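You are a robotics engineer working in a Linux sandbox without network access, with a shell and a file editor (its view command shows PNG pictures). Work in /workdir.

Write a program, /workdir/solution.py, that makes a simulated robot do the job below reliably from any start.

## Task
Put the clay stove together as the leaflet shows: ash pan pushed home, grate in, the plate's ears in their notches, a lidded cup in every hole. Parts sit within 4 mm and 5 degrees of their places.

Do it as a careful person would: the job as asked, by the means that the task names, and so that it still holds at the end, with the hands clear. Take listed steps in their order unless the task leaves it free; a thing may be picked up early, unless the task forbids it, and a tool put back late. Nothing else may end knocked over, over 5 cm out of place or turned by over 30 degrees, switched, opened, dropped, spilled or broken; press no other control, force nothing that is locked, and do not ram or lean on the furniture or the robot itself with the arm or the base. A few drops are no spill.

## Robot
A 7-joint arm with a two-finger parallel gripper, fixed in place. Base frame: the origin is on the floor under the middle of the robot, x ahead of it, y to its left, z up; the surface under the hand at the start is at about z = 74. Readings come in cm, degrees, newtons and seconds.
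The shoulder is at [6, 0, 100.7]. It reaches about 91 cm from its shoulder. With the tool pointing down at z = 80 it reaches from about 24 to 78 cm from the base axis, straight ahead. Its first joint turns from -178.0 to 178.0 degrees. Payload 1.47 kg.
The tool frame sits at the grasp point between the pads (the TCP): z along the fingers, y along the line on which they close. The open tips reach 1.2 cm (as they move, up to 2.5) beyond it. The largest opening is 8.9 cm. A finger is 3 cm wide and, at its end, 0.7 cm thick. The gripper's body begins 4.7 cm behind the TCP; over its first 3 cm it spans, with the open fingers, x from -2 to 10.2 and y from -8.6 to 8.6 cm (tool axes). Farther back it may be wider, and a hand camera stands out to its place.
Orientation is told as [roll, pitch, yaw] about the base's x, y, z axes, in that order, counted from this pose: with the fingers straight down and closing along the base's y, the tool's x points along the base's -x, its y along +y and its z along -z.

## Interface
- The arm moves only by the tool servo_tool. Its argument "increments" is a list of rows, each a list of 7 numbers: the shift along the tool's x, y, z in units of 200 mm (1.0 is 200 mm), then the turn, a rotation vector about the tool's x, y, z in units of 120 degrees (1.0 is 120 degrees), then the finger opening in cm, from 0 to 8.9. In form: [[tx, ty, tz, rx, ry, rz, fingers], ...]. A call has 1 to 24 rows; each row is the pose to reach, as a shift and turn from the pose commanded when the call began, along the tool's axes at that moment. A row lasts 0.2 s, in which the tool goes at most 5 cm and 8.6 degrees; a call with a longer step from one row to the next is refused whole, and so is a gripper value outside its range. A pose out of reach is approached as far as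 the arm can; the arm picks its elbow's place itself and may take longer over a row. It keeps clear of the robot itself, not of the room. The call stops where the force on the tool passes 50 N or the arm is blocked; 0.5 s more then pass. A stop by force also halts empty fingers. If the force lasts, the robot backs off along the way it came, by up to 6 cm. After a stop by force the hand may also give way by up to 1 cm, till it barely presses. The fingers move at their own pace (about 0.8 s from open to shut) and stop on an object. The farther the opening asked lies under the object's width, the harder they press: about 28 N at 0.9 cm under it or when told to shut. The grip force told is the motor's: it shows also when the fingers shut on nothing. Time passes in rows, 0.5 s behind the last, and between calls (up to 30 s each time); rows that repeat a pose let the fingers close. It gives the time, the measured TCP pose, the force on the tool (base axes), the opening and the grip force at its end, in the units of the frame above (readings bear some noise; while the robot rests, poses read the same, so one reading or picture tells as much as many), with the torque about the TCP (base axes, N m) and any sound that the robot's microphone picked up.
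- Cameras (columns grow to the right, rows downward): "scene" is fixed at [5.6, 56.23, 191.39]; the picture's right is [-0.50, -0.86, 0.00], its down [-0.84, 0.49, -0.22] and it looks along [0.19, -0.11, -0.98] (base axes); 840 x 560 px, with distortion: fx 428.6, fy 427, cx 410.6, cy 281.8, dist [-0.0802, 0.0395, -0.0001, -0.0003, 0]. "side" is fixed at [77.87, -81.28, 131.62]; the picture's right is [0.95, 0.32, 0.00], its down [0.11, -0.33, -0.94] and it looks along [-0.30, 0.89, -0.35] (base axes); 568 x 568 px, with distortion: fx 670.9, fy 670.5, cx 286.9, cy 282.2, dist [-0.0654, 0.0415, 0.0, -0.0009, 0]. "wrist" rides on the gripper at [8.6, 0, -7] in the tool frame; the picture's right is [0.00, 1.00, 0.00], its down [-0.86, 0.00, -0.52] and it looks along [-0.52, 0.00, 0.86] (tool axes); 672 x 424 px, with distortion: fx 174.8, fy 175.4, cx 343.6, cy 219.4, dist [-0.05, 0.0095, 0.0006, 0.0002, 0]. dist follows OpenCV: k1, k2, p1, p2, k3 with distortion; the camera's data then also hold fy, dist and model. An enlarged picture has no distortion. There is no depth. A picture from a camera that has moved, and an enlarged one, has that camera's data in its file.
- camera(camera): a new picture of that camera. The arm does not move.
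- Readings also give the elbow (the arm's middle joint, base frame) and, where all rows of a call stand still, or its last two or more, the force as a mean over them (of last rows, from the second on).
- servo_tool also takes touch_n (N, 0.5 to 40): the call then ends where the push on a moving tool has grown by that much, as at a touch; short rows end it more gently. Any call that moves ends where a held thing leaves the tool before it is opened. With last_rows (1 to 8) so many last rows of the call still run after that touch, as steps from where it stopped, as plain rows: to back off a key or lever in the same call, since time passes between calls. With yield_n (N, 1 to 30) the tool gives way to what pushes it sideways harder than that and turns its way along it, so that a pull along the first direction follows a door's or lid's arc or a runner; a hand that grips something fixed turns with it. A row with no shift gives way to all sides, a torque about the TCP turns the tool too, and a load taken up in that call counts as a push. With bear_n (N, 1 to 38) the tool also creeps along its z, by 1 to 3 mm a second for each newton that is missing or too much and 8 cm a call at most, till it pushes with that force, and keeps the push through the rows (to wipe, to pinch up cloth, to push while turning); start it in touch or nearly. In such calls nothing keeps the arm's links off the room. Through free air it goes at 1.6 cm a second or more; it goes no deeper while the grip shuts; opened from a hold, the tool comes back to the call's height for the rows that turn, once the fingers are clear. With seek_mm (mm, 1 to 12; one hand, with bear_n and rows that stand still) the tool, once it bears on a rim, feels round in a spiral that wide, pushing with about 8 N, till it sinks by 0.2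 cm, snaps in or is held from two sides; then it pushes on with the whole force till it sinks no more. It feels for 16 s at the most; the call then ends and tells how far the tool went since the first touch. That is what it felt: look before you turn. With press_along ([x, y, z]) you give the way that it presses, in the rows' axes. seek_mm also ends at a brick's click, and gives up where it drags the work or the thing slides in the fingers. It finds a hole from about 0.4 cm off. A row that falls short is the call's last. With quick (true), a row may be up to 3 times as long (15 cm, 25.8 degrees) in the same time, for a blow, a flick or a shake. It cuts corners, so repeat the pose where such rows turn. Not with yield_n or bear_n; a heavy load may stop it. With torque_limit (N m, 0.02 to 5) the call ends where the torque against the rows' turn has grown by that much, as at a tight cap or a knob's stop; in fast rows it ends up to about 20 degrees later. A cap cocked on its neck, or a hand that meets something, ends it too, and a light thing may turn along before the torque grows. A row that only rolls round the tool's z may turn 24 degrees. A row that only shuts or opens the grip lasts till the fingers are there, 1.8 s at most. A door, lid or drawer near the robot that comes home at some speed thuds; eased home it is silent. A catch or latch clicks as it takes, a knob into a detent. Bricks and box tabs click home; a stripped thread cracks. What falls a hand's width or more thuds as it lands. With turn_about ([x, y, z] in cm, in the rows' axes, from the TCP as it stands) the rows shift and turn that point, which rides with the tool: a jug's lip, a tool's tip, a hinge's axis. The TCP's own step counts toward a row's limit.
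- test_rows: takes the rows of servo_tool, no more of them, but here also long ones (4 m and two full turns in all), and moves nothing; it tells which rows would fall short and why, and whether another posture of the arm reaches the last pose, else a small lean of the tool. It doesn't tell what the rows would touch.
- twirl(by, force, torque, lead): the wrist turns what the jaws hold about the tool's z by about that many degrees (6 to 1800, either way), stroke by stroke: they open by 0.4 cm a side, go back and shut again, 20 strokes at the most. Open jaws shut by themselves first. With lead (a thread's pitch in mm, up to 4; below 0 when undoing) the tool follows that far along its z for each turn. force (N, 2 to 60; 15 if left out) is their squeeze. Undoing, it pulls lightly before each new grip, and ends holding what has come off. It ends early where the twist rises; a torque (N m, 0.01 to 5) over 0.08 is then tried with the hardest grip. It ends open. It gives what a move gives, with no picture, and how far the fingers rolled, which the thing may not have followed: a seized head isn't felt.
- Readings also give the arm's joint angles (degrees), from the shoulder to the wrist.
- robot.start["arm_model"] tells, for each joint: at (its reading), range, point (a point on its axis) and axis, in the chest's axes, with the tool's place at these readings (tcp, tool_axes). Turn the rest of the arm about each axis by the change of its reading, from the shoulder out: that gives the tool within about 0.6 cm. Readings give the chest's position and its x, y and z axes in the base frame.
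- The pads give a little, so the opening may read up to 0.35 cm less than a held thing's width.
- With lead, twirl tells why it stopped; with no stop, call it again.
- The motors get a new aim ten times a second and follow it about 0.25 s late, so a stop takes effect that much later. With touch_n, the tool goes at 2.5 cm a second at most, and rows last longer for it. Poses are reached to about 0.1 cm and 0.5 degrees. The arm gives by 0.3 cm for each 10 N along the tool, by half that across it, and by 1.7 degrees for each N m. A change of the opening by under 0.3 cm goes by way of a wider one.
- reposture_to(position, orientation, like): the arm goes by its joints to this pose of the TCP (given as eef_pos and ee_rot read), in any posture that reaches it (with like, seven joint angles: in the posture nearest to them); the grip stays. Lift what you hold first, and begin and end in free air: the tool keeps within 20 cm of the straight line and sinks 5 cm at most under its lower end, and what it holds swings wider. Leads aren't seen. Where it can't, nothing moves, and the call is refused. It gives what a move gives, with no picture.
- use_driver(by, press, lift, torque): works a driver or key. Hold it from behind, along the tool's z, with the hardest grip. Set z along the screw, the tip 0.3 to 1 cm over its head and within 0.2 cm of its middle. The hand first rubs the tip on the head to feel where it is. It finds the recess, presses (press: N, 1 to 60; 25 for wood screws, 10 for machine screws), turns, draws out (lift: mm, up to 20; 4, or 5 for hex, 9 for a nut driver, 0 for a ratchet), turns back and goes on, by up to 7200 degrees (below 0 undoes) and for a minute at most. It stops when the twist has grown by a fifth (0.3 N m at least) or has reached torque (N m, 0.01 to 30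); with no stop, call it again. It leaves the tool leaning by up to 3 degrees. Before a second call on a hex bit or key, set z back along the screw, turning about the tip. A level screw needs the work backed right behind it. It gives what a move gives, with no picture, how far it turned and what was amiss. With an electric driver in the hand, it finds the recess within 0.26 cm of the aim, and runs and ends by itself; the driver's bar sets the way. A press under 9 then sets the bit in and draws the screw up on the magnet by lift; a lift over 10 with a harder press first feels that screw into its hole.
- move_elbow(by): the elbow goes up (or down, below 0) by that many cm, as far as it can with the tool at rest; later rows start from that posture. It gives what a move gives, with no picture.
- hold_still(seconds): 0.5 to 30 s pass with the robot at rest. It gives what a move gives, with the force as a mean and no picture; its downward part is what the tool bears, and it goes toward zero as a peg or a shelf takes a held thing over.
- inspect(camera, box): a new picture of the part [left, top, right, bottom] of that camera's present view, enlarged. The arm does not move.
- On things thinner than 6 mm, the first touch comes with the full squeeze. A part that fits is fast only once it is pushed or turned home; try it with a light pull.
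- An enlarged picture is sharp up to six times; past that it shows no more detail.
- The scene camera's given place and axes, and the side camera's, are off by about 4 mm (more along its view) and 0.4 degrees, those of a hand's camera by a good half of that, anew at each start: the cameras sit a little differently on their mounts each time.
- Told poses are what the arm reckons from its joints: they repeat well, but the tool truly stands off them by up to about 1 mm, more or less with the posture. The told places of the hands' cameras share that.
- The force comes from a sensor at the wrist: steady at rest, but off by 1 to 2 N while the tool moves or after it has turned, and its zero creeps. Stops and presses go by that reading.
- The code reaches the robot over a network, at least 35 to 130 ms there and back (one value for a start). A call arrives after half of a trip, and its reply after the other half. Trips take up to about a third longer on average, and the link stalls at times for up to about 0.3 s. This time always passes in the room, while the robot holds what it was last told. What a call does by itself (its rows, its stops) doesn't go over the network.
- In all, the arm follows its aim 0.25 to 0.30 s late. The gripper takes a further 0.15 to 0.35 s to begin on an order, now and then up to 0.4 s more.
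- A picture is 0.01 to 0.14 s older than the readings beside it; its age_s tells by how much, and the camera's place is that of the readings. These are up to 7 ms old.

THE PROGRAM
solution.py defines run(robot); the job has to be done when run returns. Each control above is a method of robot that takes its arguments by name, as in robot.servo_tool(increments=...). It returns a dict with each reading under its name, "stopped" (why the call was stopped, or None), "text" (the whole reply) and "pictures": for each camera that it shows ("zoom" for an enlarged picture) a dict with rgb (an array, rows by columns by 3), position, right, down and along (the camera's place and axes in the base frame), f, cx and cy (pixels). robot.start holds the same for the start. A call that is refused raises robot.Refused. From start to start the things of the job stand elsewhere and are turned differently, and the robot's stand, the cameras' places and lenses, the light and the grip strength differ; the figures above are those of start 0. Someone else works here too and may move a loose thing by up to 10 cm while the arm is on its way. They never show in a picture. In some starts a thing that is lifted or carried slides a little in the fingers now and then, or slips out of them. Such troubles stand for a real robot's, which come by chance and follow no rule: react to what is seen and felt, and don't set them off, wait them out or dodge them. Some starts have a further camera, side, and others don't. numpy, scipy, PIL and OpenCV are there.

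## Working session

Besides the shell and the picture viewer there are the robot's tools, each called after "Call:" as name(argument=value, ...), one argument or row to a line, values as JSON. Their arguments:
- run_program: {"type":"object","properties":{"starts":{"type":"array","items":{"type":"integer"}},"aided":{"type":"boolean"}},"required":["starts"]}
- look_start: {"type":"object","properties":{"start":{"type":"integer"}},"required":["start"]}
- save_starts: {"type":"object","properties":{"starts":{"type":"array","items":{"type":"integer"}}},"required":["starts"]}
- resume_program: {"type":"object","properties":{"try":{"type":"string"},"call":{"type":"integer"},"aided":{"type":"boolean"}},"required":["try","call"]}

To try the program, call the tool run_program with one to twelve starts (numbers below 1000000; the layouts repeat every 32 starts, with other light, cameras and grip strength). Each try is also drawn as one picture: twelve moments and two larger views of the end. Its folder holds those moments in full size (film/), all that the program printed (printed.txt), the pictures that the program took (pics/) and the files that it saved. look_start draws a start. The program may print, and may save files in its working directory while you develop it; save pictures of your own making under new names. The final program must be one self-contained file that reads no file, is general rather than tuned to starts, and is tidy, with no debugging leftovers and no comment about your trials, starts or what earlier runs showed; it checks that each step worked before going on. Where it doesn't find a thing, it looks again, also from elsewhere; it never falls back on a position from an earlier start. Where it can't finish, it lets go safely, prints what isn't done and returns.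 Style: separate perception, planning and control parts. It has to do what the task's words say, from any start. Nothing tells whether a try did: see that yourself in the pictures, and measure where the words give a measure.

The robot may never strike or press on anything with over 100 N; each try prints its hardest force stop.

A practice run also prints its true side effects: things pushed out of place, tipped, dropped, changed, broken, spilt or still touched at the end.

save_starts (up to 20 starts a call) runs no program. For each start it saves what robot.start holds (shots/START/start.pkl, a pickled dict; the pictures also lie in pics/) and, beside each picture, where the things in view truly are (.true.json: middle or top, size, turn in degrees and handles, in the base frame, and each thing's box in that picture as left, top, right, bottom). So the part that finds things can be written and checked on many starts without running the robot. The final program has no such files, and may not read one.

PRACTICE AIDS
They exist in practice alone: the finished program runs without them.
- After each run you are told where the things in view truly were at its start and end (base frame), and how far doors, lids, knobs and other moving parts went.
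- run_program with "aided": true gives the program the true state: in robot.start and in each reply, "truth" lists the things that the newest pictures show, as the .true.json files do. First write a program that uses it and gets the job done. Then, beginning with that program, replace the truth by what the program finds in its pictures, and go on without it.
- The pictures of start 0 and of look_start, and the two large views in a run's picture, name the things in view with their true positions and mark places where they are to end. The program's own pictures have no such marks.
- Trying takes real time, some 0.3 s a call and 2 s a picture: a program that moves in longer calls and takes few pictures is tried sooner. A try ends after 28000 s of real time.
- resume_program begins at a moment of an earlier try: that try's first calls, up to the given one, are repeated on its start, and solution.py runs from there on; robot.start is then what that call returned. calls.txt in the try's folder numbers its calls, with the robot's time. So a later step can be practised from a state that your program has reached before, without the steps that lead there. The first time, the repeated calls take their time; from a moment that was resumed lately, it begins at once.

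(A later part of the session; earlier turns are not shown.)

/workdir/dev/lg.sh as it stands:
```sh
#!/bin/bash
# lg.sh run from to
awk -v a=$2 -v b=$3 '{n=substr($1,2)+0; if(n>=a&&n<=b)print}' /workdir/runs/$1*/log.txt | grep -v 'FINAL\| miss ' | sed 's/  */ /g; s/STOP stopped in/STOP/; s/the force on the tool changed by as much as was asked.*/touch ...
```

Call:
run_program(
  starts=[192,193,194,195,196,197,198,199,200,201,202],
  aided=true,
)

```text
start 192: the program ran to its end; ended at 646 s after 409 calls; force stops 0; side effects: none; picture: runs/032_start192/film.png
truly, at the start (base frame, cm): clay stove middle [31.8, 46.0, 79.3], turned -45.0 degrees; ash pan middle [-6.6, 62.9, 75.6], turned 21.0 degrees; fire grate middle [7.6, 44.5, 75.7], turned -43.0 degrees; mould plate middle [16.4, 69.9, 76.2], turned -45.0 degrees; clay cake cup middle [63.6, 29.2, 75.2], turned 45.0 degrees; clay cup lid middle [47.4, 57.7, 75.7], turned -153.0 degrees; clay cake cup middle [52.1, 27.5, 75.2], turned -113.0 degrees; clay cup lid middle [40.0, 18.3, 75.7], turned -142.0 degrees; clay cake cup middle [47.7, 12.0, 75.2], turned 48.0 degrees; clay cup lid middle [44.5, 4.1, 75.7], turned 48.0 degrees; clay cake cup middle [43.3, 33.6, 75.2], turned -26.0 degrees; clay cup lid middle [35.8, 11.5, 75.7], turned -136.0 degrees; clay cake cup middle [57.3, 3.6, 75.2], turned 49.0 degrees; clay cup lid middle [18.6, 33.4, 75.7], turned -90.0 degrees; clay cake cup middle [56.0, 18.3, 75.2], turned -65.0 degrees; clay cup lid middle [29.6, 22.6, 75.7], turned -123.0 degrees
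truly, at the end (base frame, cm): clay stove middle [31.8, 46.0, 79.3], turned -45.0 degrees; ash pan middle [27.9, 42.1, 76.2], turned -45.0 degrees; fire grate middle [31.9, 46.0, 80.7], turned -73.0 degrees; mould plate middle [31.8, 46.0, 85.9], turned -45.0 degrees; clay cake cup middle [38.5, 44.3, 85.1], turned 122.0 degrees; clay cup lid middle [36.7, 50.9, 87.4], turned 131.0 degrees; clay cake cup middle [30.1, 52.6, 85.1], turned -24.0 degrees; clay cup lid middle [25.2, 47.8, 87.4], turned -97.0 degrees; clay cake cup middle [33.6, 39.5, 85.1], turned 94.0 degrees; clay cup lid middle [27.0, 41.3, 87.4], turned 106.0 degrees; clay cake cup middle [36.7, 50.9, 85.1], turned -102.0 degrees; clay cup lid middle [33.6, 39.5, 87.4], turned -108.0 degrees; clay cake cup middle [27.0, 41.2, 85.1], turned 154.0 degrees; clay cup lid middle [38.5, 44.4, 87.4], turned -106.0 degrees; clay cake cup middle [25.2, 47.8, 85.1], turned -37.0 degrees; clay cup lid middle [30.1, 52.6, 87.4], turned -108.0 degrees
The stove is put together.

start 193: the program ran to its end; ended at 678 s after 418 calls; force stops 0; side effects: none; picture: runs/032_start193/film.png
truly, at the start (base frame, cm): clay stove middle [31.8, 46.0, 79.3], turned -45.0 degrees; ash pan middle [-6.6, 65.4, 75.6], turned 40.0 degrees; fire grate middle [9.6, 43.8, 75.7], turned -48.0 degrees; mould plate middle [20.9, 78.8, 76.2], turned -4.0 degrees; clay cake cup middle [42.7, 18.2, 75.2], turned -45.0 degrees; clay cup lid middle [21.8, 27.8, 75.7], turned -128.0 degrees; clay cake cup middle [58.2, 33.0, 75.2], turned 50.0 degrees; clay cup lid middle [65.2, 21.8, 75.7], turned 103.0 degrees; clay cake cup middle [50.1, 37.9, 75.2], turned 60.0 degrees; clay cup lid middle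 [59.8, 11.9, 75.7], turned -78.0 degrees; clay cake cup middle [50.6, -1.2, 75.2], turned -135.0 degrees; clay cup lid middle [43.0, 29.8, 75.7], turned -148.0 degrees; clay cake cup middle [53.3, 24.5, 75.2], turned -67.0 degrees; clay cup lid middle [34.0, 23.9, 75.7], turned 77.0 degrees; clay cake cup middle [77.7, 23.7, 75.2], turned -123.0 degrees; clay cup lid middle [39.2, 9.5, 75.7], turned -17.0 degrees
truly, at the end (base frame, cm): clay stove middle [31.8, 46.0, 79.3], turned -45.0 degrees; ash pan middle [27.8, 42.1, 76.2], turned -45.0 degrees; fire grate middle [31.9, 46.1, 80.7], turned -78.0 degrees; mould plate middle [31.9, 45.9, 85.9], turned -45.0 degrees; clay cake cup middle [38.4, 44.2, 85.1], turned 29.0 degrees; clay cup lid middle [30.2, 52.7, 87.4], turned -117.0 degrees; clay cake cup middle [25.4, 47.7, 85.1], turned 65.0 degrees; clay cup lid middle [33.5, 39.3, 87.4], turned 145.0 degrees; clay cake cup middle [30.2, 52.6, 85.1], turned -165.0 degrees; clay cup lid middle [27.1, 41.2, 87.4], turned -34.0 degrees; clay cake cup middle [27.1, 41.2, 85.1], turned -15.0 degrees; clay cup lid middle [36.7, 50.7, 87.4], turned -60.0 degrees; clay cake cup middle [33.6, 39.4, 85.1], turned -38.0 degrees; clay cup lid middle [38.5, 44.2, 87.4], turned 90.0 degrees; clay cake cup middle [36.6, 50.7, 85.1], turned -92.0 degrees; clay cup lid middle [25.3, 47.6, 87.4], turned 29.0 degrees
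The stove is put together.

start 194: the program ran to its end; ended at 641 s after 404 calls; force stops 0; side effects: none; picture: runs/032_start194/film.png
truly, at the start (base frame, cm): clay stove middle [50.0, 20.0, 79.3], turned -90.0 degrees; ash pan middle [32.9, 62.3, 75.6], turned -37.0 degrees; fire grate middle [33.2, 42.0, 75.7], turned -79.0 degrees; mould plate middle [61.7, 52.5, 76.2], turned -146.0 degrees; clay cake cup middle [61.6, -3.1, 75.2], turned -172.0 degrees; clay cup lid middle [30.7, 27.5, 75.7], turned -5.0 degrees; clay cake cup middle [59.8, -15.2, 75.2], turned 60.0 degrees; clay cup lid middle [32.0, 4.9, 75.7], turned 70.0 degrees; clay cake cup middle [58.0, -29.0, 75.2], turned 152.0 degrees; clay cup lid middle [36.8, -29.4, 75.7], turned 118.0 degrees; clay cake cup middle [49.2, -11.4, 75.2], turned 139.0 degrees; clay cup lid middle [31.9, -19.0, 75.7], turned -30.0 degrees; clay cake cup middle [40.4, -10.3, 75.2], turned -104.0 degrees; clay cup lid middle [31.2, -4.9, 75.7], turned -98.0 degrees; clay cake cup middle [45.6, -25.8, 75.2], turned -20.0 degrees; clay cup lid middle [41.8, 3.4, 75.7], turned -1.0 degrees
truly, at the end (base frame, cm): clay stove middle [50.0, 20.0, 79.3], turned -90.0 degrees; ash pan middle [44.5, 20.1, 76.2], turned -89.0 degrees; fire grate middle [50.0, 20.1, 80.7], turned -108.0 degrees; mould plate middle [50.1, 20.0, 85.9], turned -90.0 degrees; clay cake cup middle [56.9, 20.1, 85.1], turned -141.0 degrees; clay cup lid middle [53.4, 26.0, 87.4], turned -15.0 degrees; clay cake cup middle [46.7, 25.9, 85.1], turned 76.0 degrees; clay cup lid middle [53.4, 14.2, 87.4], turned 74.0 degrees; clay cake cup middle [43.3, 20.1, 85.1], turned -103.0 degrees; clay cup lid middle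 [43.3, 20.1, 87.4], turned -165.0 degrees; clay cake cup middle [53.5, 26.0, 85.1], turned -131.0 degrees; clay cup lid middle [46.8, 14.1, 87.4], turned 28.0 degrees; clay cake cup middle [53.5, 14.2, 85.1], turned -28.0 degrees; clay cup lid middle [46.7, 26.0, 87.4], turned -52.0 degrees; clay cake cup middle [46.8, 14.1, 85.1], turned 25.0 degrees; clay cup lid middle [56.9, 20.1, 87.4], turned 105.0 degrees
cups: the arm did not arrive: stopped in row 8: the held thing left the tool
The stove is put together.

start 195: the program ran to its end; ended at 642 s after 413 calls; force stops 0; side effects: none; picture: runs/032_start195/film.png
truly, at the start (base frame, cm): clay stove middle [33.4, 53.0, 79.3], turned -48.0 degrees; ash pan middle [-8.9, 67.7, 75.6], turned -141.0 degrees; fire grate middle [6.8, 46.3, 75.7], turned -138.0 degrees; mould plate middle [12.8, 78.7, 76.2], turned 28.0 degrees; clay cake cup middle [62.9, 11.2, 75.2], turned -97.0 degrees; clay cup lid middle [41.9, 30.3, 75.7], turned -111.0 degrees; clay cake cup middle [62.0, 37.0, 75.2], turned -168.0 degrees; clay cup lid middle [19.4, 41.3, 75.7], turned 32.0 degrees; clay cake cup middle [58.7, 20.5, 75.2], turned 135.0 degrees; clay cup lid middle [46.3, 16.9, 75.7], turned 151.0 degrees; clay cake cup middle [49.8, 43.3, 75.2], turned -16.0 degrees; clay cup lid middle [24.7, 27.2, 75.7], turned -124.0 degrees; clay cake cup middle [51.0, 25.0, 75.2], turned 164.0 degrees; clay cup lid middle [33.6, 20.4, 75.7], turned -44.0 degrees; clay cake cup middle [52.7, 8.6, 75.2], turned 9.0 degrees; clay cup lid middle [40.0, 10.9, 75.7], turned 42.0 degrees
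truly, at the end (base frame, cm): clay stove middle [33.4, 53.0, 79.3], turned -48.0 degrees; ash pan middle [29.2, 49.4, 76.2], turned -48.0 degrees; fire grate middle [33.5, 53.0, 80.7], turned -160.0 degrees; mould plate middle [33.4, 53.0, 85.9], turned -48.0 degrees; clay cake cup middle [28.3, 48.5, 85.1], turned 2.0 degrees; clay cup lid middle [32.0, 59.7, 87.4], turned -94.0 degrees; clay cake cup middle [39.8, 51.0, 85.1], turned -126.0 degrees; clay cup lid middle [38.5, 57.6, 87.4], turned 19.0 degrees; clay cake cup middle [27.0, 55.2, 85.1], turned 158.0 degrees; clay cup lid middle [34.8, 46.3, 87.4], turned -175.0 degrees; clay cake cup middle [38.5, 57.6, 85.1], turned 8.0 degrees; clay cup lid middle [39.8, 50.9, 87.4], turned -120.0 degrees; clay cake cup middle [32.0, 59.7, 85.1], turned -80.0 degrees; clay cup lid middle [27.0, 55.2, 87.4], turned -3.0 degrees; clay cake cup middle [34.8, 46.3, 85.1], turned 50.0 degrees; clay cup lid middle [28.3, 48.5, 87.4], turned 84.0 degrees
The stove is put together.

start 196: the program ran to its end; ended at 591 s after 383 calls; force stops 0; side effects: none; picture: runs/032_start196/film.png
truly, at the start (base frame, cm): clay stove middle [31.8, 46.0, 79.3], turned -45.0 degrees; ash pan middle [-5.5, 64.7, 75.6], turned -139.0 degrees; fire grate middle [8.6, 49.0, 75.7], turned -69.0 degrees; mould plate middle [16.8, 75.1, 76.2], turned 139.0 degrees; clay cake cup middle [63.0, 24.0, 75.2], turned -69.0 degrees; clay cup lid middle [32.8, 13.4, 75.7], turned -63.0 degrees; clay cake cup middle [57.6, 33.2, 75.2], turned -121.0 degrees; clay cup lid middle [61.6, 2.5, 75.7], turned -66.0 degrees; clay cake cup middle [47.9, 35.5, 75.2], turned 62.0 degrees; clay cup lid middle [30.1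, 24.2, 75.7], turned 143.0 degrees; clay cake cup middle [39.9, 19.4, 75.2], turned 49.0 degrees; clay cup lid middle [14.9, 35.5, 75.7], turned 22.0 degrees; clay cake cup middle [53.6, 20.5, 75.2], turned -34.0 degrees; clay cup lid middle [48.5, 9.7, 75.7], turned -138.0 degrees; clay cake cup middle [58.7, 11.6, 75.2], turned -133.0 degrees; clay cup lid middle [50.9, 0.4, 75.7], turned -39.0 degrees
truly, at the end (base frame, cm): clay stove middle [31.8, 46.0, 79.3], turned -45.0 degrees; ash pan middle [27.9, 42.1, 76.2], turned -45.0 degrees; fire grate middle [31.9, 46.1, 80.7], turned -98.0 degrees; mould plate middle [31.8, 46.0, 85.9], turned 135.0 degrees; clay cake cup middle [33.6, 39.4, 85.1], turned -40.0 degrees; clay cup lid middle [38.4, 44.3, 87.4], turned -41.0 degrees; clay cake cup middle [38.4, 44.3, 85.1], turned -49.0 degrees; clay cup lid middle [27.0, 41.1, 87.4], turned -7.0 degrees; clay cake cup middle [36.7, 50.9, 85.1], turned 92.0 degrees; clay cup lid middle [30.1, 52.6, 87.4], turned 161.0 degrees; clay cake cup middle [30.1, 52.6, 85.1], turned 143.0 degrees; clay cup lid middle [36.7, 50.9, 87.4], turned -17.0 degrees; clay cake cup middle [25.3, 47.7, 85.1], turned -9.0 degrees; clay cup lid middle [25.3, 47.8, 87.4], turned -77.0 degrees; clay cake cup middle [27.0, 41.2, 85.1], turned -61.0 degrees; clay cup lid middle [33.6, 39.5, 87.4], turned 15.0 degrees
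The stove is put together.

start 197: the program ran to its end; ended at 638 s after 422 calls; force stops 0; side effects: none; picture: runs/032_start197/film.png
truly, at the start (base frame, cm): clay stove middle [55.0, 0.0, 79.3], turned -90.0 degrees; ash pan middle [37.1, 39.7, 75.6], turned -12.0 degrees; fire grate middle [36.7, 14.7, 75.7], turned -94.0 degrees; mould plate middle [59.2, 42.6, 76.2], turned -85.0 degrees; clay cake cup middle [63.4, -20.2, 75.2], turned -62.0 degrees; clay cup lid middle [45.4, -17.8, 75.7], turned -18.0 degrees; clay cake cup middle [64.8, -31.9, 75.2], turned 3.0 degrees; clay cup lid middle [43.5, -25.5, 75.7], turned -90.0 degrees; clay cake cup middle [61.0, -44.5, 75.2], turned -53.0 degrees; clay cup lid middle [54.2, -25.3, 75.7], turned -101.0 degrees; clay cake cup middle [42.5, -49.3, 75.2], turned -13.0 degrees; clay cup lid middle [33.2, -29.4, 75.7], turned -63.0 degrees; clay cake cup middle [51.1, -46.0, 75.2], turned -175.0 degrees; clay cup lid middle [35.6, 0.0, 75.7], turned -76.0 degrees; clay cake cup middle [50.6, -35.9, 75.2], turned -4.0 degrees; clay cup lid middle [40.8, -37.6, 75.7], turned -96.0 degrees
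truly, at the end (base frame, cm): clay stove middle [55.0, 0.0, 79.3], turned -90.0 degrees; ash pan middle [49.5, 0.2, 76.2], turned -90.0 degrees; fire grate middle [55.0, 0.1, 80.7], turned -124.0 degrees; mould plate middle [55.0, 0.0, 85.9], turned -90.0 degrees; clay cake cup middle [61.7, 0.0, 85.1], turned -50.0 degrees; clay cup lid middle [61.7, 0.0, 87.4], turned 13.0 degrees; clay cake cup middle [58.4, 5.9, 85.1], turned -36.0 degrees; clay cup lid middle [51.7, 5.9, 87.4], turned -56.0 degrees; clay cake cup middle [51.7, 5.9, 85.1], turned -3.0 degrees; clay cup lid middle [58.3, 5.9, 87.4], turned -61.0 degrees; clay cake cup middle [48.2, 0.0, 85.1], turned 107.0 degrees; clay cup lid middle [51.7, -5.9, 87.4], turned -16.0 degrees; clay cake cup middle [51.7, -5.9, 85.1], turned -119.0 degrees; clay cup lid middle [58.5, -6.0, 87.4], turned -22.0 degrees; clay cake cup middle [58.4, -6.0, 85.1], turned 96.0 degrees; clay cup lid middle [48.2, 0.0, 87.4], turned -47.0 degrees
lids: the lid does not stand as expected
The stove is put together.

start 198: the program ran to its end; ended at 672 s after 417 calls; force stops 0; side effects: none; picture: runs/032_start198/film.png
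truly, at the start (base frame, cm): clay stove middle [31.7, 53.7, 79.3], turned -45.0 degrees; ash pan middle [-4.1, 71.1, 75.6], turned -138.0 degrees; fire grate middle [10.3, 48.6, 75.7], turned -42.0 degrees; mould plate middle [17.5, 81.4, 76.2], turned -142.0 degrees; clay cake cup middle [47.1, 44.8, 75.2], turned 22.0 degrees; clay cup lid middle [53.0, 36.0, 75.7], turned 131.0 degrees; clay cake cup middle [71.8, 29.3, 75.2], turned 84.0 degrees; clay cup lid middle [26.5, 33.5, 75.7], turned 109.0 degrees; clay cake cup middle [61.0, 22.6, 75.2], turned -106.0 degrees; clay cup lid middle [55.3, 11.9, 75.7], turned -152.0 degrees; clay cake cup middle [40.8, 31.8, 75.2], turned 84.0 degrees; clay cup lid middle [20.5, 39.8, 75.7], turned 45.0 degrees; clay cake cup middle [50.8, 27.3, 75.2], turned -35.0 degrees; clay cup lid middle [30.2, 24.5, 75.7], turned -17.0 degrees; clay cake cup middle [63.7, 34.3, 75.2], turned -139.0 degrees; clay cup lid middle [41.2, 19.1, 75.7], turned -126.0 degrees
truly, at the end (base frame, cm): clay stove middle [31.7, 53.7, 79.3], turned -45.0 degrees; ash pan middle [27.8, 49.8, 76.2], turned -44.0 degrees; fire grate middle [31.8, 53.7, 80.7], turned -73.0 degrees; mould plate middle [31.6, 53.6, 85.9], turned 136.0 degrees; clay cake cup middle [36.4, 58.4, 85.1], turned 67.0 degrees; clay cup lid middle [29.9, 60.3, 87.4], turned 162.0 degrees; clay cake cup middle [38.3, 52.0, 85.1], turned 175.0 degrees; clay cup lid middle [36.3, 58.5, 87.4], turned 118.0 degrees; clay cake cup middle [26.9, 48.8, 85.1], turned -17.0 degrees; clay cup lid middle [26.9, 48.8, 87.4], turned -105.0 degrees; clay cake cup middle [29.8, 60.2, 85.1], turned 158.0 degrees; clay cup lid middle [33.4, 47.0, 87.4], turned 32.0 degrees; clay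 cake cup middle [25.0, 55.2, 85.1], turned -19.0 degrees; clay cup lid middle [38.2, 51.9, 87.4], turned -1.0 degrees; clay cake cup middle [33.4, 47.1, 85.1], turned -108.0 degrees; clay cup lid middle [25.0, 55.2, 87.4], turned -79.0 degrees
The stove is put together.

start 199: the program ran to its end; ended at 679 s after 428 calls; force stops 0; side effects: none; picture: runs/032_start199/film.png
truly, at the start (base frame, cm): clay stove middle [42.4, 49.5, 79.3], turned -45.0 degrees; ash pan middle [3.1, 72.9, 75.6], turned -128.0 degrees; fire grate middle [12.4, 48.0, 75.7], turned 47.0 degrees; mould plate middle [30.7, 78.3, 76.2], turned 40.0 degrees; clay cake cup middle [61.9, 39.5, 75.2], turned -85.0 degrees; clay cup lid middle [34.2, 30.7, 75.7], turned -42.0 degrees; clay cake cup middle [72.2, 34.4, 75.2], turned -39.0 degrees; clay cup lid middle [52.1, 21.9, 75.7], turned -52.0 degrees; clay cake cup middle [60.7, 26.0, 75.2], turned -176.0 degrees; clay cup lid middle [62.2, 10.3, 75.7], turned -155.0 degrees; clay cake cup middle [54.5, 32.9, 75.2], turned 86.0 degrees; clay cup lid middle [22.7, 39.9, 75.7], turned 79.0 degrees; clay cake cup middle [73.9, 19.6, 75.2], turned -42.0 degrees; clay cup lid middle [47.5, 13.9, 75.7], turned -103.0 degrees; clay cake cup middle [37.6, 22.2, 75.2], turned 65.0 degrees; clay cup lid middle [58.7, 1.2, 75.7], turned -31.0 degrees
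truly, at the end (base frame, cm): clay stove middle [42.4, 49.5, 79.3], turned -45.0 degrees; ash pan middle [38.6, 45.6, 76.2], turned -45.0 degrees; fire grate middle [42.5, 49.6, 80.7], turned 17.0 degrees; mould plate middle [42.5, 49.5, 85.9], turned -45.0 degrees; clay cake cup middle [49.1, 47.8, 85.1], turned -11.0 degrees; clay cup lid middle [47.3, 54.4, 87.4], turned -8.0 degrees; clay cake cup middle [47.3, 54.4, 85.1], turned -16.0 degrees; clay cup lid middle [49.0, 47.7, 87.4], turned -37.0 degrees; clay cake cup middle [44.3, 43.0, 85.1], turned -145.0 degrees; clay cup lid middle [44.3, 43.0, 87.4], turned -123.0 degrees; clay cake cup middle [40.7, 56.2, 85.1], turned 146.0 degrees; clay cup lid middle [40.8, 56.2, 87.4], turned 66.0 degrees; clay cake cup middle [37.6, 44.9, 85.1], turned 62.0 degrees; clay cup lid middle [35.8, 51.4, 87.4], turned -54.0 degrees; clay cake cup middle [35.8, 51.4, 85.1], turned 79.0 degrees; clay cup lid middle [37.6, 44.8, 87.4], turned 28.0 degrees
cups: the arm did not arrive: stopped in row 8: the held thing left the tool
The stove is put together.

start 200: the program ran to its end; ended at 612 s after 397 calls; force stops 0; side effects: none; picture: runs/032_start200/film.png
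truly, at the start (base frame, cm): clay stove middle [51.6, -33.1, 79.3], turned -141.0 degrees; ash pan middle [70.2, 7.5, 75.6], turned -34.0 degrees; fire grate middle [56.2, -5.9, 75.7], turned -140.0 degrees; mould plate middle [87.3, -15.3, 76.2], turned -87.0 degrees; clay cake cup middle [47.1, -54.9, 75.2], turned -159.0 degrees; clay cup lid middle [28.4, -45.1, 75.7], turned -136.0 degrees; clay cake cup middle [36.4, -63.1, 75.2], turned -38.0 degrees; clay cup lid middle [17.6, -41.4, 75.7], turned -155.0 degrees; clay cake cup middle [20.2, -70.8, 75.2], turned 103.0 degrees; clay cup lid middle [36.6, -23.3, 75.7], turned -46.0 degrees; clay cake cup middle [29.8, -28.9, 75.2], turned -148.0 degrees; clay cup lid middle [37.3, -47.3, 75.7], turned -69.0 degrees; clay cake cup middle [7.8, -47.4, 75.2], turned 138.0 degrees; clay cup lid middle [12.6, -54.4, 75.7], turned 176.0 degrees; clay cake cup middle [22.9, -61.5, 75.2], turned -39.0 degrees; clay cup lid middle [21.1, -50.4, 75.7], turned -126.0 degrees
truly, at the end (base frame, cm): clay stove middle [51.6, -33.1, 79.3], turned -141.0 degrees; ash pan middle [48.2, -28.7, 76.2], turned -140.0 degrees; fire grate middle [51.6, -33.1, 80.7], turned -175.0 degrees; mould plate middle [51.6, -33.0, 85.9], turned -141.0 degrees; clay cake cup middle [58.3, -31.9, 85.1], turned -90.0 degrees; clay cup lid middle [58.2, -31.8, 87.4], turned -112.0 degrees; clay cake cup middle [54.0, -26.7, 85.1], turned -18.0 degrees; clay cup lid middle [54.0, -26.7, 87.4], turned -115.0 degrees; clay cake cup middle [49.2, -39.4, 85.1], turned -157.0 degrees; clay cup lid middle [49.1, -39.5, 87.4], turned -66.0 degrees; clay cake cup middle [55.9, -38.3, 85.1], turned -109.0 degrees; clay cup lid middle [55.8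, -38.3, 87.4], turned -30.0 degrees; clay cake cup middle [47.3, -27.8, 85.1], turned -107.0 degrees; clay cup lid middle [47.2, -27.8, 87.4], turned -133.0 degrees; clay cake cup middle [44.8, -34.1, 85.1], turned 0.0 degrees; clay cup lid middle [44.9, -34.2, 87.4], turned -86.0 degrees
lids: the fingers did not close on the lid
The stove is put together.

start 201: the program ran to its end; ended at 660 s after 432 calls; force stops 0; side effects: none; picture: runs/032_start201/film.png
truly, at the start (base frame, cm): clay stove middle [39.7, 47.4, 79.3], turned -45.0 degrees; ash pan middle [-1.4, 64.9, 75.6], turned -146.0 degrees; fire grate middle [12.6, 50.1, 75.7], turned -16.0 degrees; mould plate middle [23.0, 77.7, 76.2], turned 8.0 degrees; clay cake cup middle [57.3, 35.2, 75.2], turned -34.0 degrees; clay cup lid middle [47.4, 30.5, 75.7], turned 81.0 degrees; clay cake cup middle [28.8, 27.8, 75.2], turned 172.0 degrees; clay cup lid middle [23.1, 36.0, 75.7], turned -59.0 degrees; clay cake cup middle [53.3, 2.6, 75.2], turned 23.0 degrees; clay cup lid middle [72.3, 17.1, 75.7], turned -44.0 degrees; clay cake cup middle [47.3, 11.7, 75.2], turned -9.0 degrees; clay cup lid middle [42.2, 22.7, 75.7], turned -53.0 degrees; clay cake cup middle [52.5, 24.0, 75.2], turned -50.0 degrees; clay cup lid middle [66.8, 30.0, 75.7], turned -58.0 degrees; clay cake cup middle [63.9, 21.4, 75.2], turned 31.0 degrees; clay cup lid middle [62.5, 8.3, 75.7], turned 129.0 degrees
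truly, at the end (base frame, cm): clay stove middle [39.7, 47.4, 79.3], turned -45.0 degrees; ash pan middle [35.8, 43.4, 76.2], turned -46.0 degrees; fire grate middle [39.8, 47.5, 80.7], turned -46.0 degrees; mould plate middle [39.8, 47.5, 85.9], turned -46.0 degrees; clay cake cup middle [38.0, 54.0, 85.1], turned 150.0 degrees; clay cup lid middle [44.8, 52.3, 87.4], turned -175.0 degrees; clay cake cup middle [44.7, 52.3, 85.1], turned 171.0 degrees; clay cup lid middle [38.0, 53.9, 87.4], turned -88.0 degrees; clay cake cup middle [35.0, 42.7, 85.1], turned 127.0 degrees; clay cup lid middle [41.4, 40.9, 87.4], turned -16.0 degrees; clay cake cup middle [41.5, 40.9, 85.1], turned 21.0 degrees; clay cup lid middle [46.5, 45.8, 87.4], turned -41.0 degrees; clay cake cup middle [46.4, 45.7, 85.1], turned -20.0 degrees; clay cup lid middle [33.2, 49.3, 87.4], turned -27.0 degrees; clay cake cup middle [33.2, 49.4, 85.1], turned 46.0 degrees; clay cup lid middle [35.0, 42.7, 87.4], turned 170.0 degrees
cups: nothing bears the cup
The stove is put together.

start 202: the program ran to its end; ended at 612 s after 384 calls; force stops 0; side effects: none; picture: runs/032_start202/film.png
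truly, at the start (base frame, cm): clay stove middle [50.0, 10.0, 79.3], turned -90.0 degrees; ash pan middle [34.0, 53.2, 75.6], turned -5.0 degrees; fire grate middle [31.5, 27.5, 75.7], turned -89.0 degrees; mould plate middle [56.8, 36.0, 76.2], turned -179.0 degrees; clay cake cup middle [62.2, -7.1, 75.2], turned 60.0 degrees; clay cup lid middle [40.9, -7.2, 75.7], turned -61.0 degrees; clay cake cup middle [55.6, -16.8, 75.2], turned 153.0 degrees; clay cup lid middle [57.5, -28.0, 75.7], turned 29.0 degrees; clay cake cup middle [57.6, -41.4, 75.2], turned -123.0 degrees; clay cup lid middle [42.4, -40.1, 75.7], turned 91.0 degrees; clay cake cup middle [31.7, 9.0, 75.2], turned 25.0 degrees; clay cup lid middle [32.3, -1.1, 75.7], turned -77.0 degrees; clay cake cup middle [33.8, -27.3, 75.2], turned -11.0 degrees; clay cup lid middle [33.8, -35.6, 75.7], turned 92.0 degrees; clay cake cup middle [45.7, -18.0, 75.2], turned 66.0 degrees; clay cup lid middle [31.5, -11.8, 75.7], turned 54.0 degrees
truly, at the end (base frame, cm): clay stove middle [50.0, 10.0, 79.3], turned -90.0 degrees; ash pan middle [44.5, 9.9, 76.2], turned -90.0 degrees; fire grate middle [50.1, 10.0, 80.7], turned -116.0 degrees; mould plate middle [50.0, 10.1, 85.9], turned 90.0 degrees; clay cake cup middle [56.9, 10.1, 85.1], turned 89.0 degrees; clay cup lid middle [56.9, 10.1, 87.4], turned -47.0 degrees; clay cake cup middle [53.4, 16.0, 85.1], turned -104.0 degrees; clay cup lid middle [46.8, 16.0, 87.4], turned 74.0 degrees; clay cake cup middle [43.3, 10.2, 85.1], turned -15.0 degrees; clay cup lid middle [43.3, 10.2, 87.4], turned 154.0 degrees; clay cake cup middle [46.8, 16.0, 85.1], turned -173.0 degrees; clay cup lid middle [53.5, 15.9, 87.4], turned -52.0 degrees; clay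 cake cup middle [46.7, 4.2, 85.1], turned 76.0 degrees; clay cup lid middle [46.8, 4.2, 87.4], turned 144.0 degrees; clay cake cup middle [53.4, 4.2, 85.1], turned 141.0 degrees; clay cup lid middle [53.3, 4.2, 87.4], turned 89.0 degrees
The stove is put together.
```

```bash
cd /workdir; python3 dev/sum.py 032
```

```text
== 032_start192 ['[409 646]  END real 457 cpu 28 pics 109']
   final 15 0 [] [0.02, 0.1, 0, 0.15, 0.21]
== 032_start193 ['[418 678]  END real 465 cpu 26 pics 112']
   final 15 0 [] [0.11, 0.14, 0.14, 0.18, 0.21]
== 032_start194 ['[404 641]  END real 435 cpu 27 pics 108']
   [166 281] SETBACK stopped in row 8: the held thing left the tool
   final 15 0 [] [0.1, 0.1, 0.1, 0.2, 0.2]
== 032_start195 ['[413 642]  END real 457 cpu 29 pics 109']
   final 15 0 [] [0.14, 0.1, 0, 0.12, 0.12]
== 032_start196 ['[383 591]  END real 405 cpu 27 pics 103']
   final 15 0 [] [0.02, 0.14, 0, 0.13, 0.13]
== 032_start197 ['[422 638]  END real 467 cpu 27 pics 114']
   [384 579] SETBACK the lid does not stand as expected
   final 15 0 [] [0.2, 0.1, 0, 0.11, 0.15]
== 032_start198 ['[417 672]  END real 470 cpu 30 pics 110']
   final 15 0 [] [0.02, 0.1, 0.14, 0.29, 0.29]
== 032_start199 ['[428 679]  END real 457 cpu 31 pics 113']
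   [150 269] SETBACK stopped in row 8: the held thing left the tool
   final 15 0 [] [0.09, 0.14, 0.1, 0.21, 0.21]
== 032_start200 ['[397 612]  END real 417 cpu 30 pics 108']
   [296 468] SETBACK the fingers did not close on the lid
   final 15 0 [] [0.14, 0, 0.1, 0.14, 0.27]
== 032_start201 ['[432 660]  END real 492 cpu 31 pics 117']
   [137 234] SETBACK nothing bears the cup
   final 15 0 [] [0.11, 0.14, 0.14, 0.25, 0.3]
== 032_start202 ['[384 612]  END real 420 cpu 24 pics 102']
   final 15 0 [] [0.1, 0.1, 0.1, 0.23, 0.23]
```

```bash
cd /workdir; dev/lg.sh 032_start201 131 142 170 | grep -v "world pic"; echo; dev/lg.sh 032_start200 293 296 150
```

```text
[131 226] . servo 13 [44.47,52.02,90.84] [-0.1,-0.1,-135.7] F [-0.2,-0.3,-0.5] w 5.29 q [60,39,-9,72,6,70,6] 
[131 226] held [ 0.03 -0.02 -2.24] yaw -4.0 tilt 0 [87.4,89.8]
[133 227] measure pic 133 cup [44.46 51.96 87.42] yaw 29.1 tilt 1.4 share 0.56 moved [ 0.01 -0.04 -0.01] err [-0.02 -0.02 0.02] dyaw 0.0 true tilt 0
[133 227] measure pic 133 cup [43.78 51.34 86.94] yaw 29.4 tilt 8.6 share 0.38 moved [-0.17 -0.17 -0.5 ] err [-0.84 -0.79 -0.48] dyaw 0.0 true tilt 0
[133 227] measure pic 133 cup [44.65 52.16 87.61] yaw 28.8 tilt 2.3 share 0.44 moved [-0.3 -0.33 0.18] err [0.18 0.19 0.21] dyaw 0.0 true tilt 0
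[133 227] measure pic 133 cup [44.23 51.76 87.16] yaw 29.3 tilt 5.7 share 0.61 moved [-0.22 -0.24 0.43] err [-0.19 -0.16 -0.24] dyaw 0.0 true tilt 0
[134 227] measure pic 134 mould plate [39.7 47.35 83.75] yaw -45.6 tilt 0.0 share 0.94 moved [0.08 0.06 0. ] err [ 0. -0.05 0.05] dyaw 0.4 true tilt 0
[135 228] . servo 3 [44.61,52.09,91.18] [-0.1,5.7,-135.7] F [-0.2,-0.2,-0.3] w 5.29 q [61,34,-10,81,5,60,6] 
[135 228] held [ 0.19 0.11 -2.28] yaw -4.0 tilt 6 [87.4,90.5]
[136 230] . servo 7 4 [44.5,52.13,88.9] [-0.1,5.7,-135.7] F [0.0,-0.1,-0.4] w 5.29 q [61,35,-9,83,5,57,6] 
[136 230] held [ 0.1 0.17 -2.3 ] yaw -4.0 tilt 6 [85.1,88.2]
[137 234] . servo 14 8 [44.51,52.16,87.33] [-0.1,5.6,-135.3] F [-0.8,-0.4,5.7] w 5.24 q [60,36,-9,84,6,55,6] 
[137 234] held [ 0.09 0.14 -2.23] yaw -2.0 tilt 0 [83.9,86.3]
[137 234] SETBACK nothing bears the cup
[137 234] > recover
[137 234] > free_hand
[137 234] > set_down
[138 237] . servo 13 [56.45,31.99,82.97] [0.0,5.7,-102.7] F [0.5,0.2,-0.2] w 5.24 q [36,31,-6,100,10,46,-53] 
[138 237] held [ 0.05 0.11 -2.17] yaw 30.0 tilt 1 [79.5,82.0]
[139 240] . servo 11 4 [56.55,32.14,78.5] [0.0,6.2,-102.3] F [0.0,0.0,-0.4] w 5.24 q [35,35,-5,101,11,40,-54] 
[139 240] held [ 0.05 0.16 -2.2 ] yaw 31.0 tilt 1 [75.0,77.5]
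[140 242] . servo 11 3 [56.58,32.17,77.46] [0.0,6.2,-102.8] F [0.1,-0.1,0.5] w 5.24 q [35,36,-4,101,11,39,-54] STOP row 9: touch
[140 242] held [ 0.02 0.13 -2.26] yaw 30.0 tilt 1 [74.0,76.5]
[141 244] . servo 1 [56.58,32.17,77.46] [0.0,6.2,-102.8] F [0.2,-0.2,0.2] w 6.8 q [35,36,-4,101,11,39,-54] 
[142 245] . servo 5 [56.49,32.11,82.32] [0.2,5.8,-102.7] F [-0.2,0.0,-0.2] w 6.8 q [36,31,-5,100,9,45,-52] 

[293 463] measure pic 293 lid [ 24.64 -35.37 74. ] yaw -0.1 tilt 0.0 share 0.93 moved [-0.02 -0.01 -0. ] err [-0.06 -0.07 -0. ] dyaw 0.0 true tilt 0
[294 464] . servo 3 [24.61,-35.34,81.66] [0.1,0.2,120.0] F [-0.1,-0.2,0.0] w 3.35 q [-33,2,-29,143,2,35,-3] 
[294 464] CHANGED p lid [29.8,-35.2,75.7] yaw -80.0 tilt 0 z [74.0,77.3]
[295 467] . servo 9 6 [24.73,-35.4,78.39] [0.1,0.1,119.5] F [0.0,0.0,-0.3] w 3.35 q [-34,8,-28,143,7,30,-7] 
[296 468] . servo 1 [24.72,-35.41,78.4] [0.1,0.1,119.5] F [-0.1,0.2,0.1] w 0.08 q [-34,8,-28,143,7,30,-7] 
[296 468] SETBACK the fingers did not close on the lid
[296 468] > recover
[296 468] > free_hand
```

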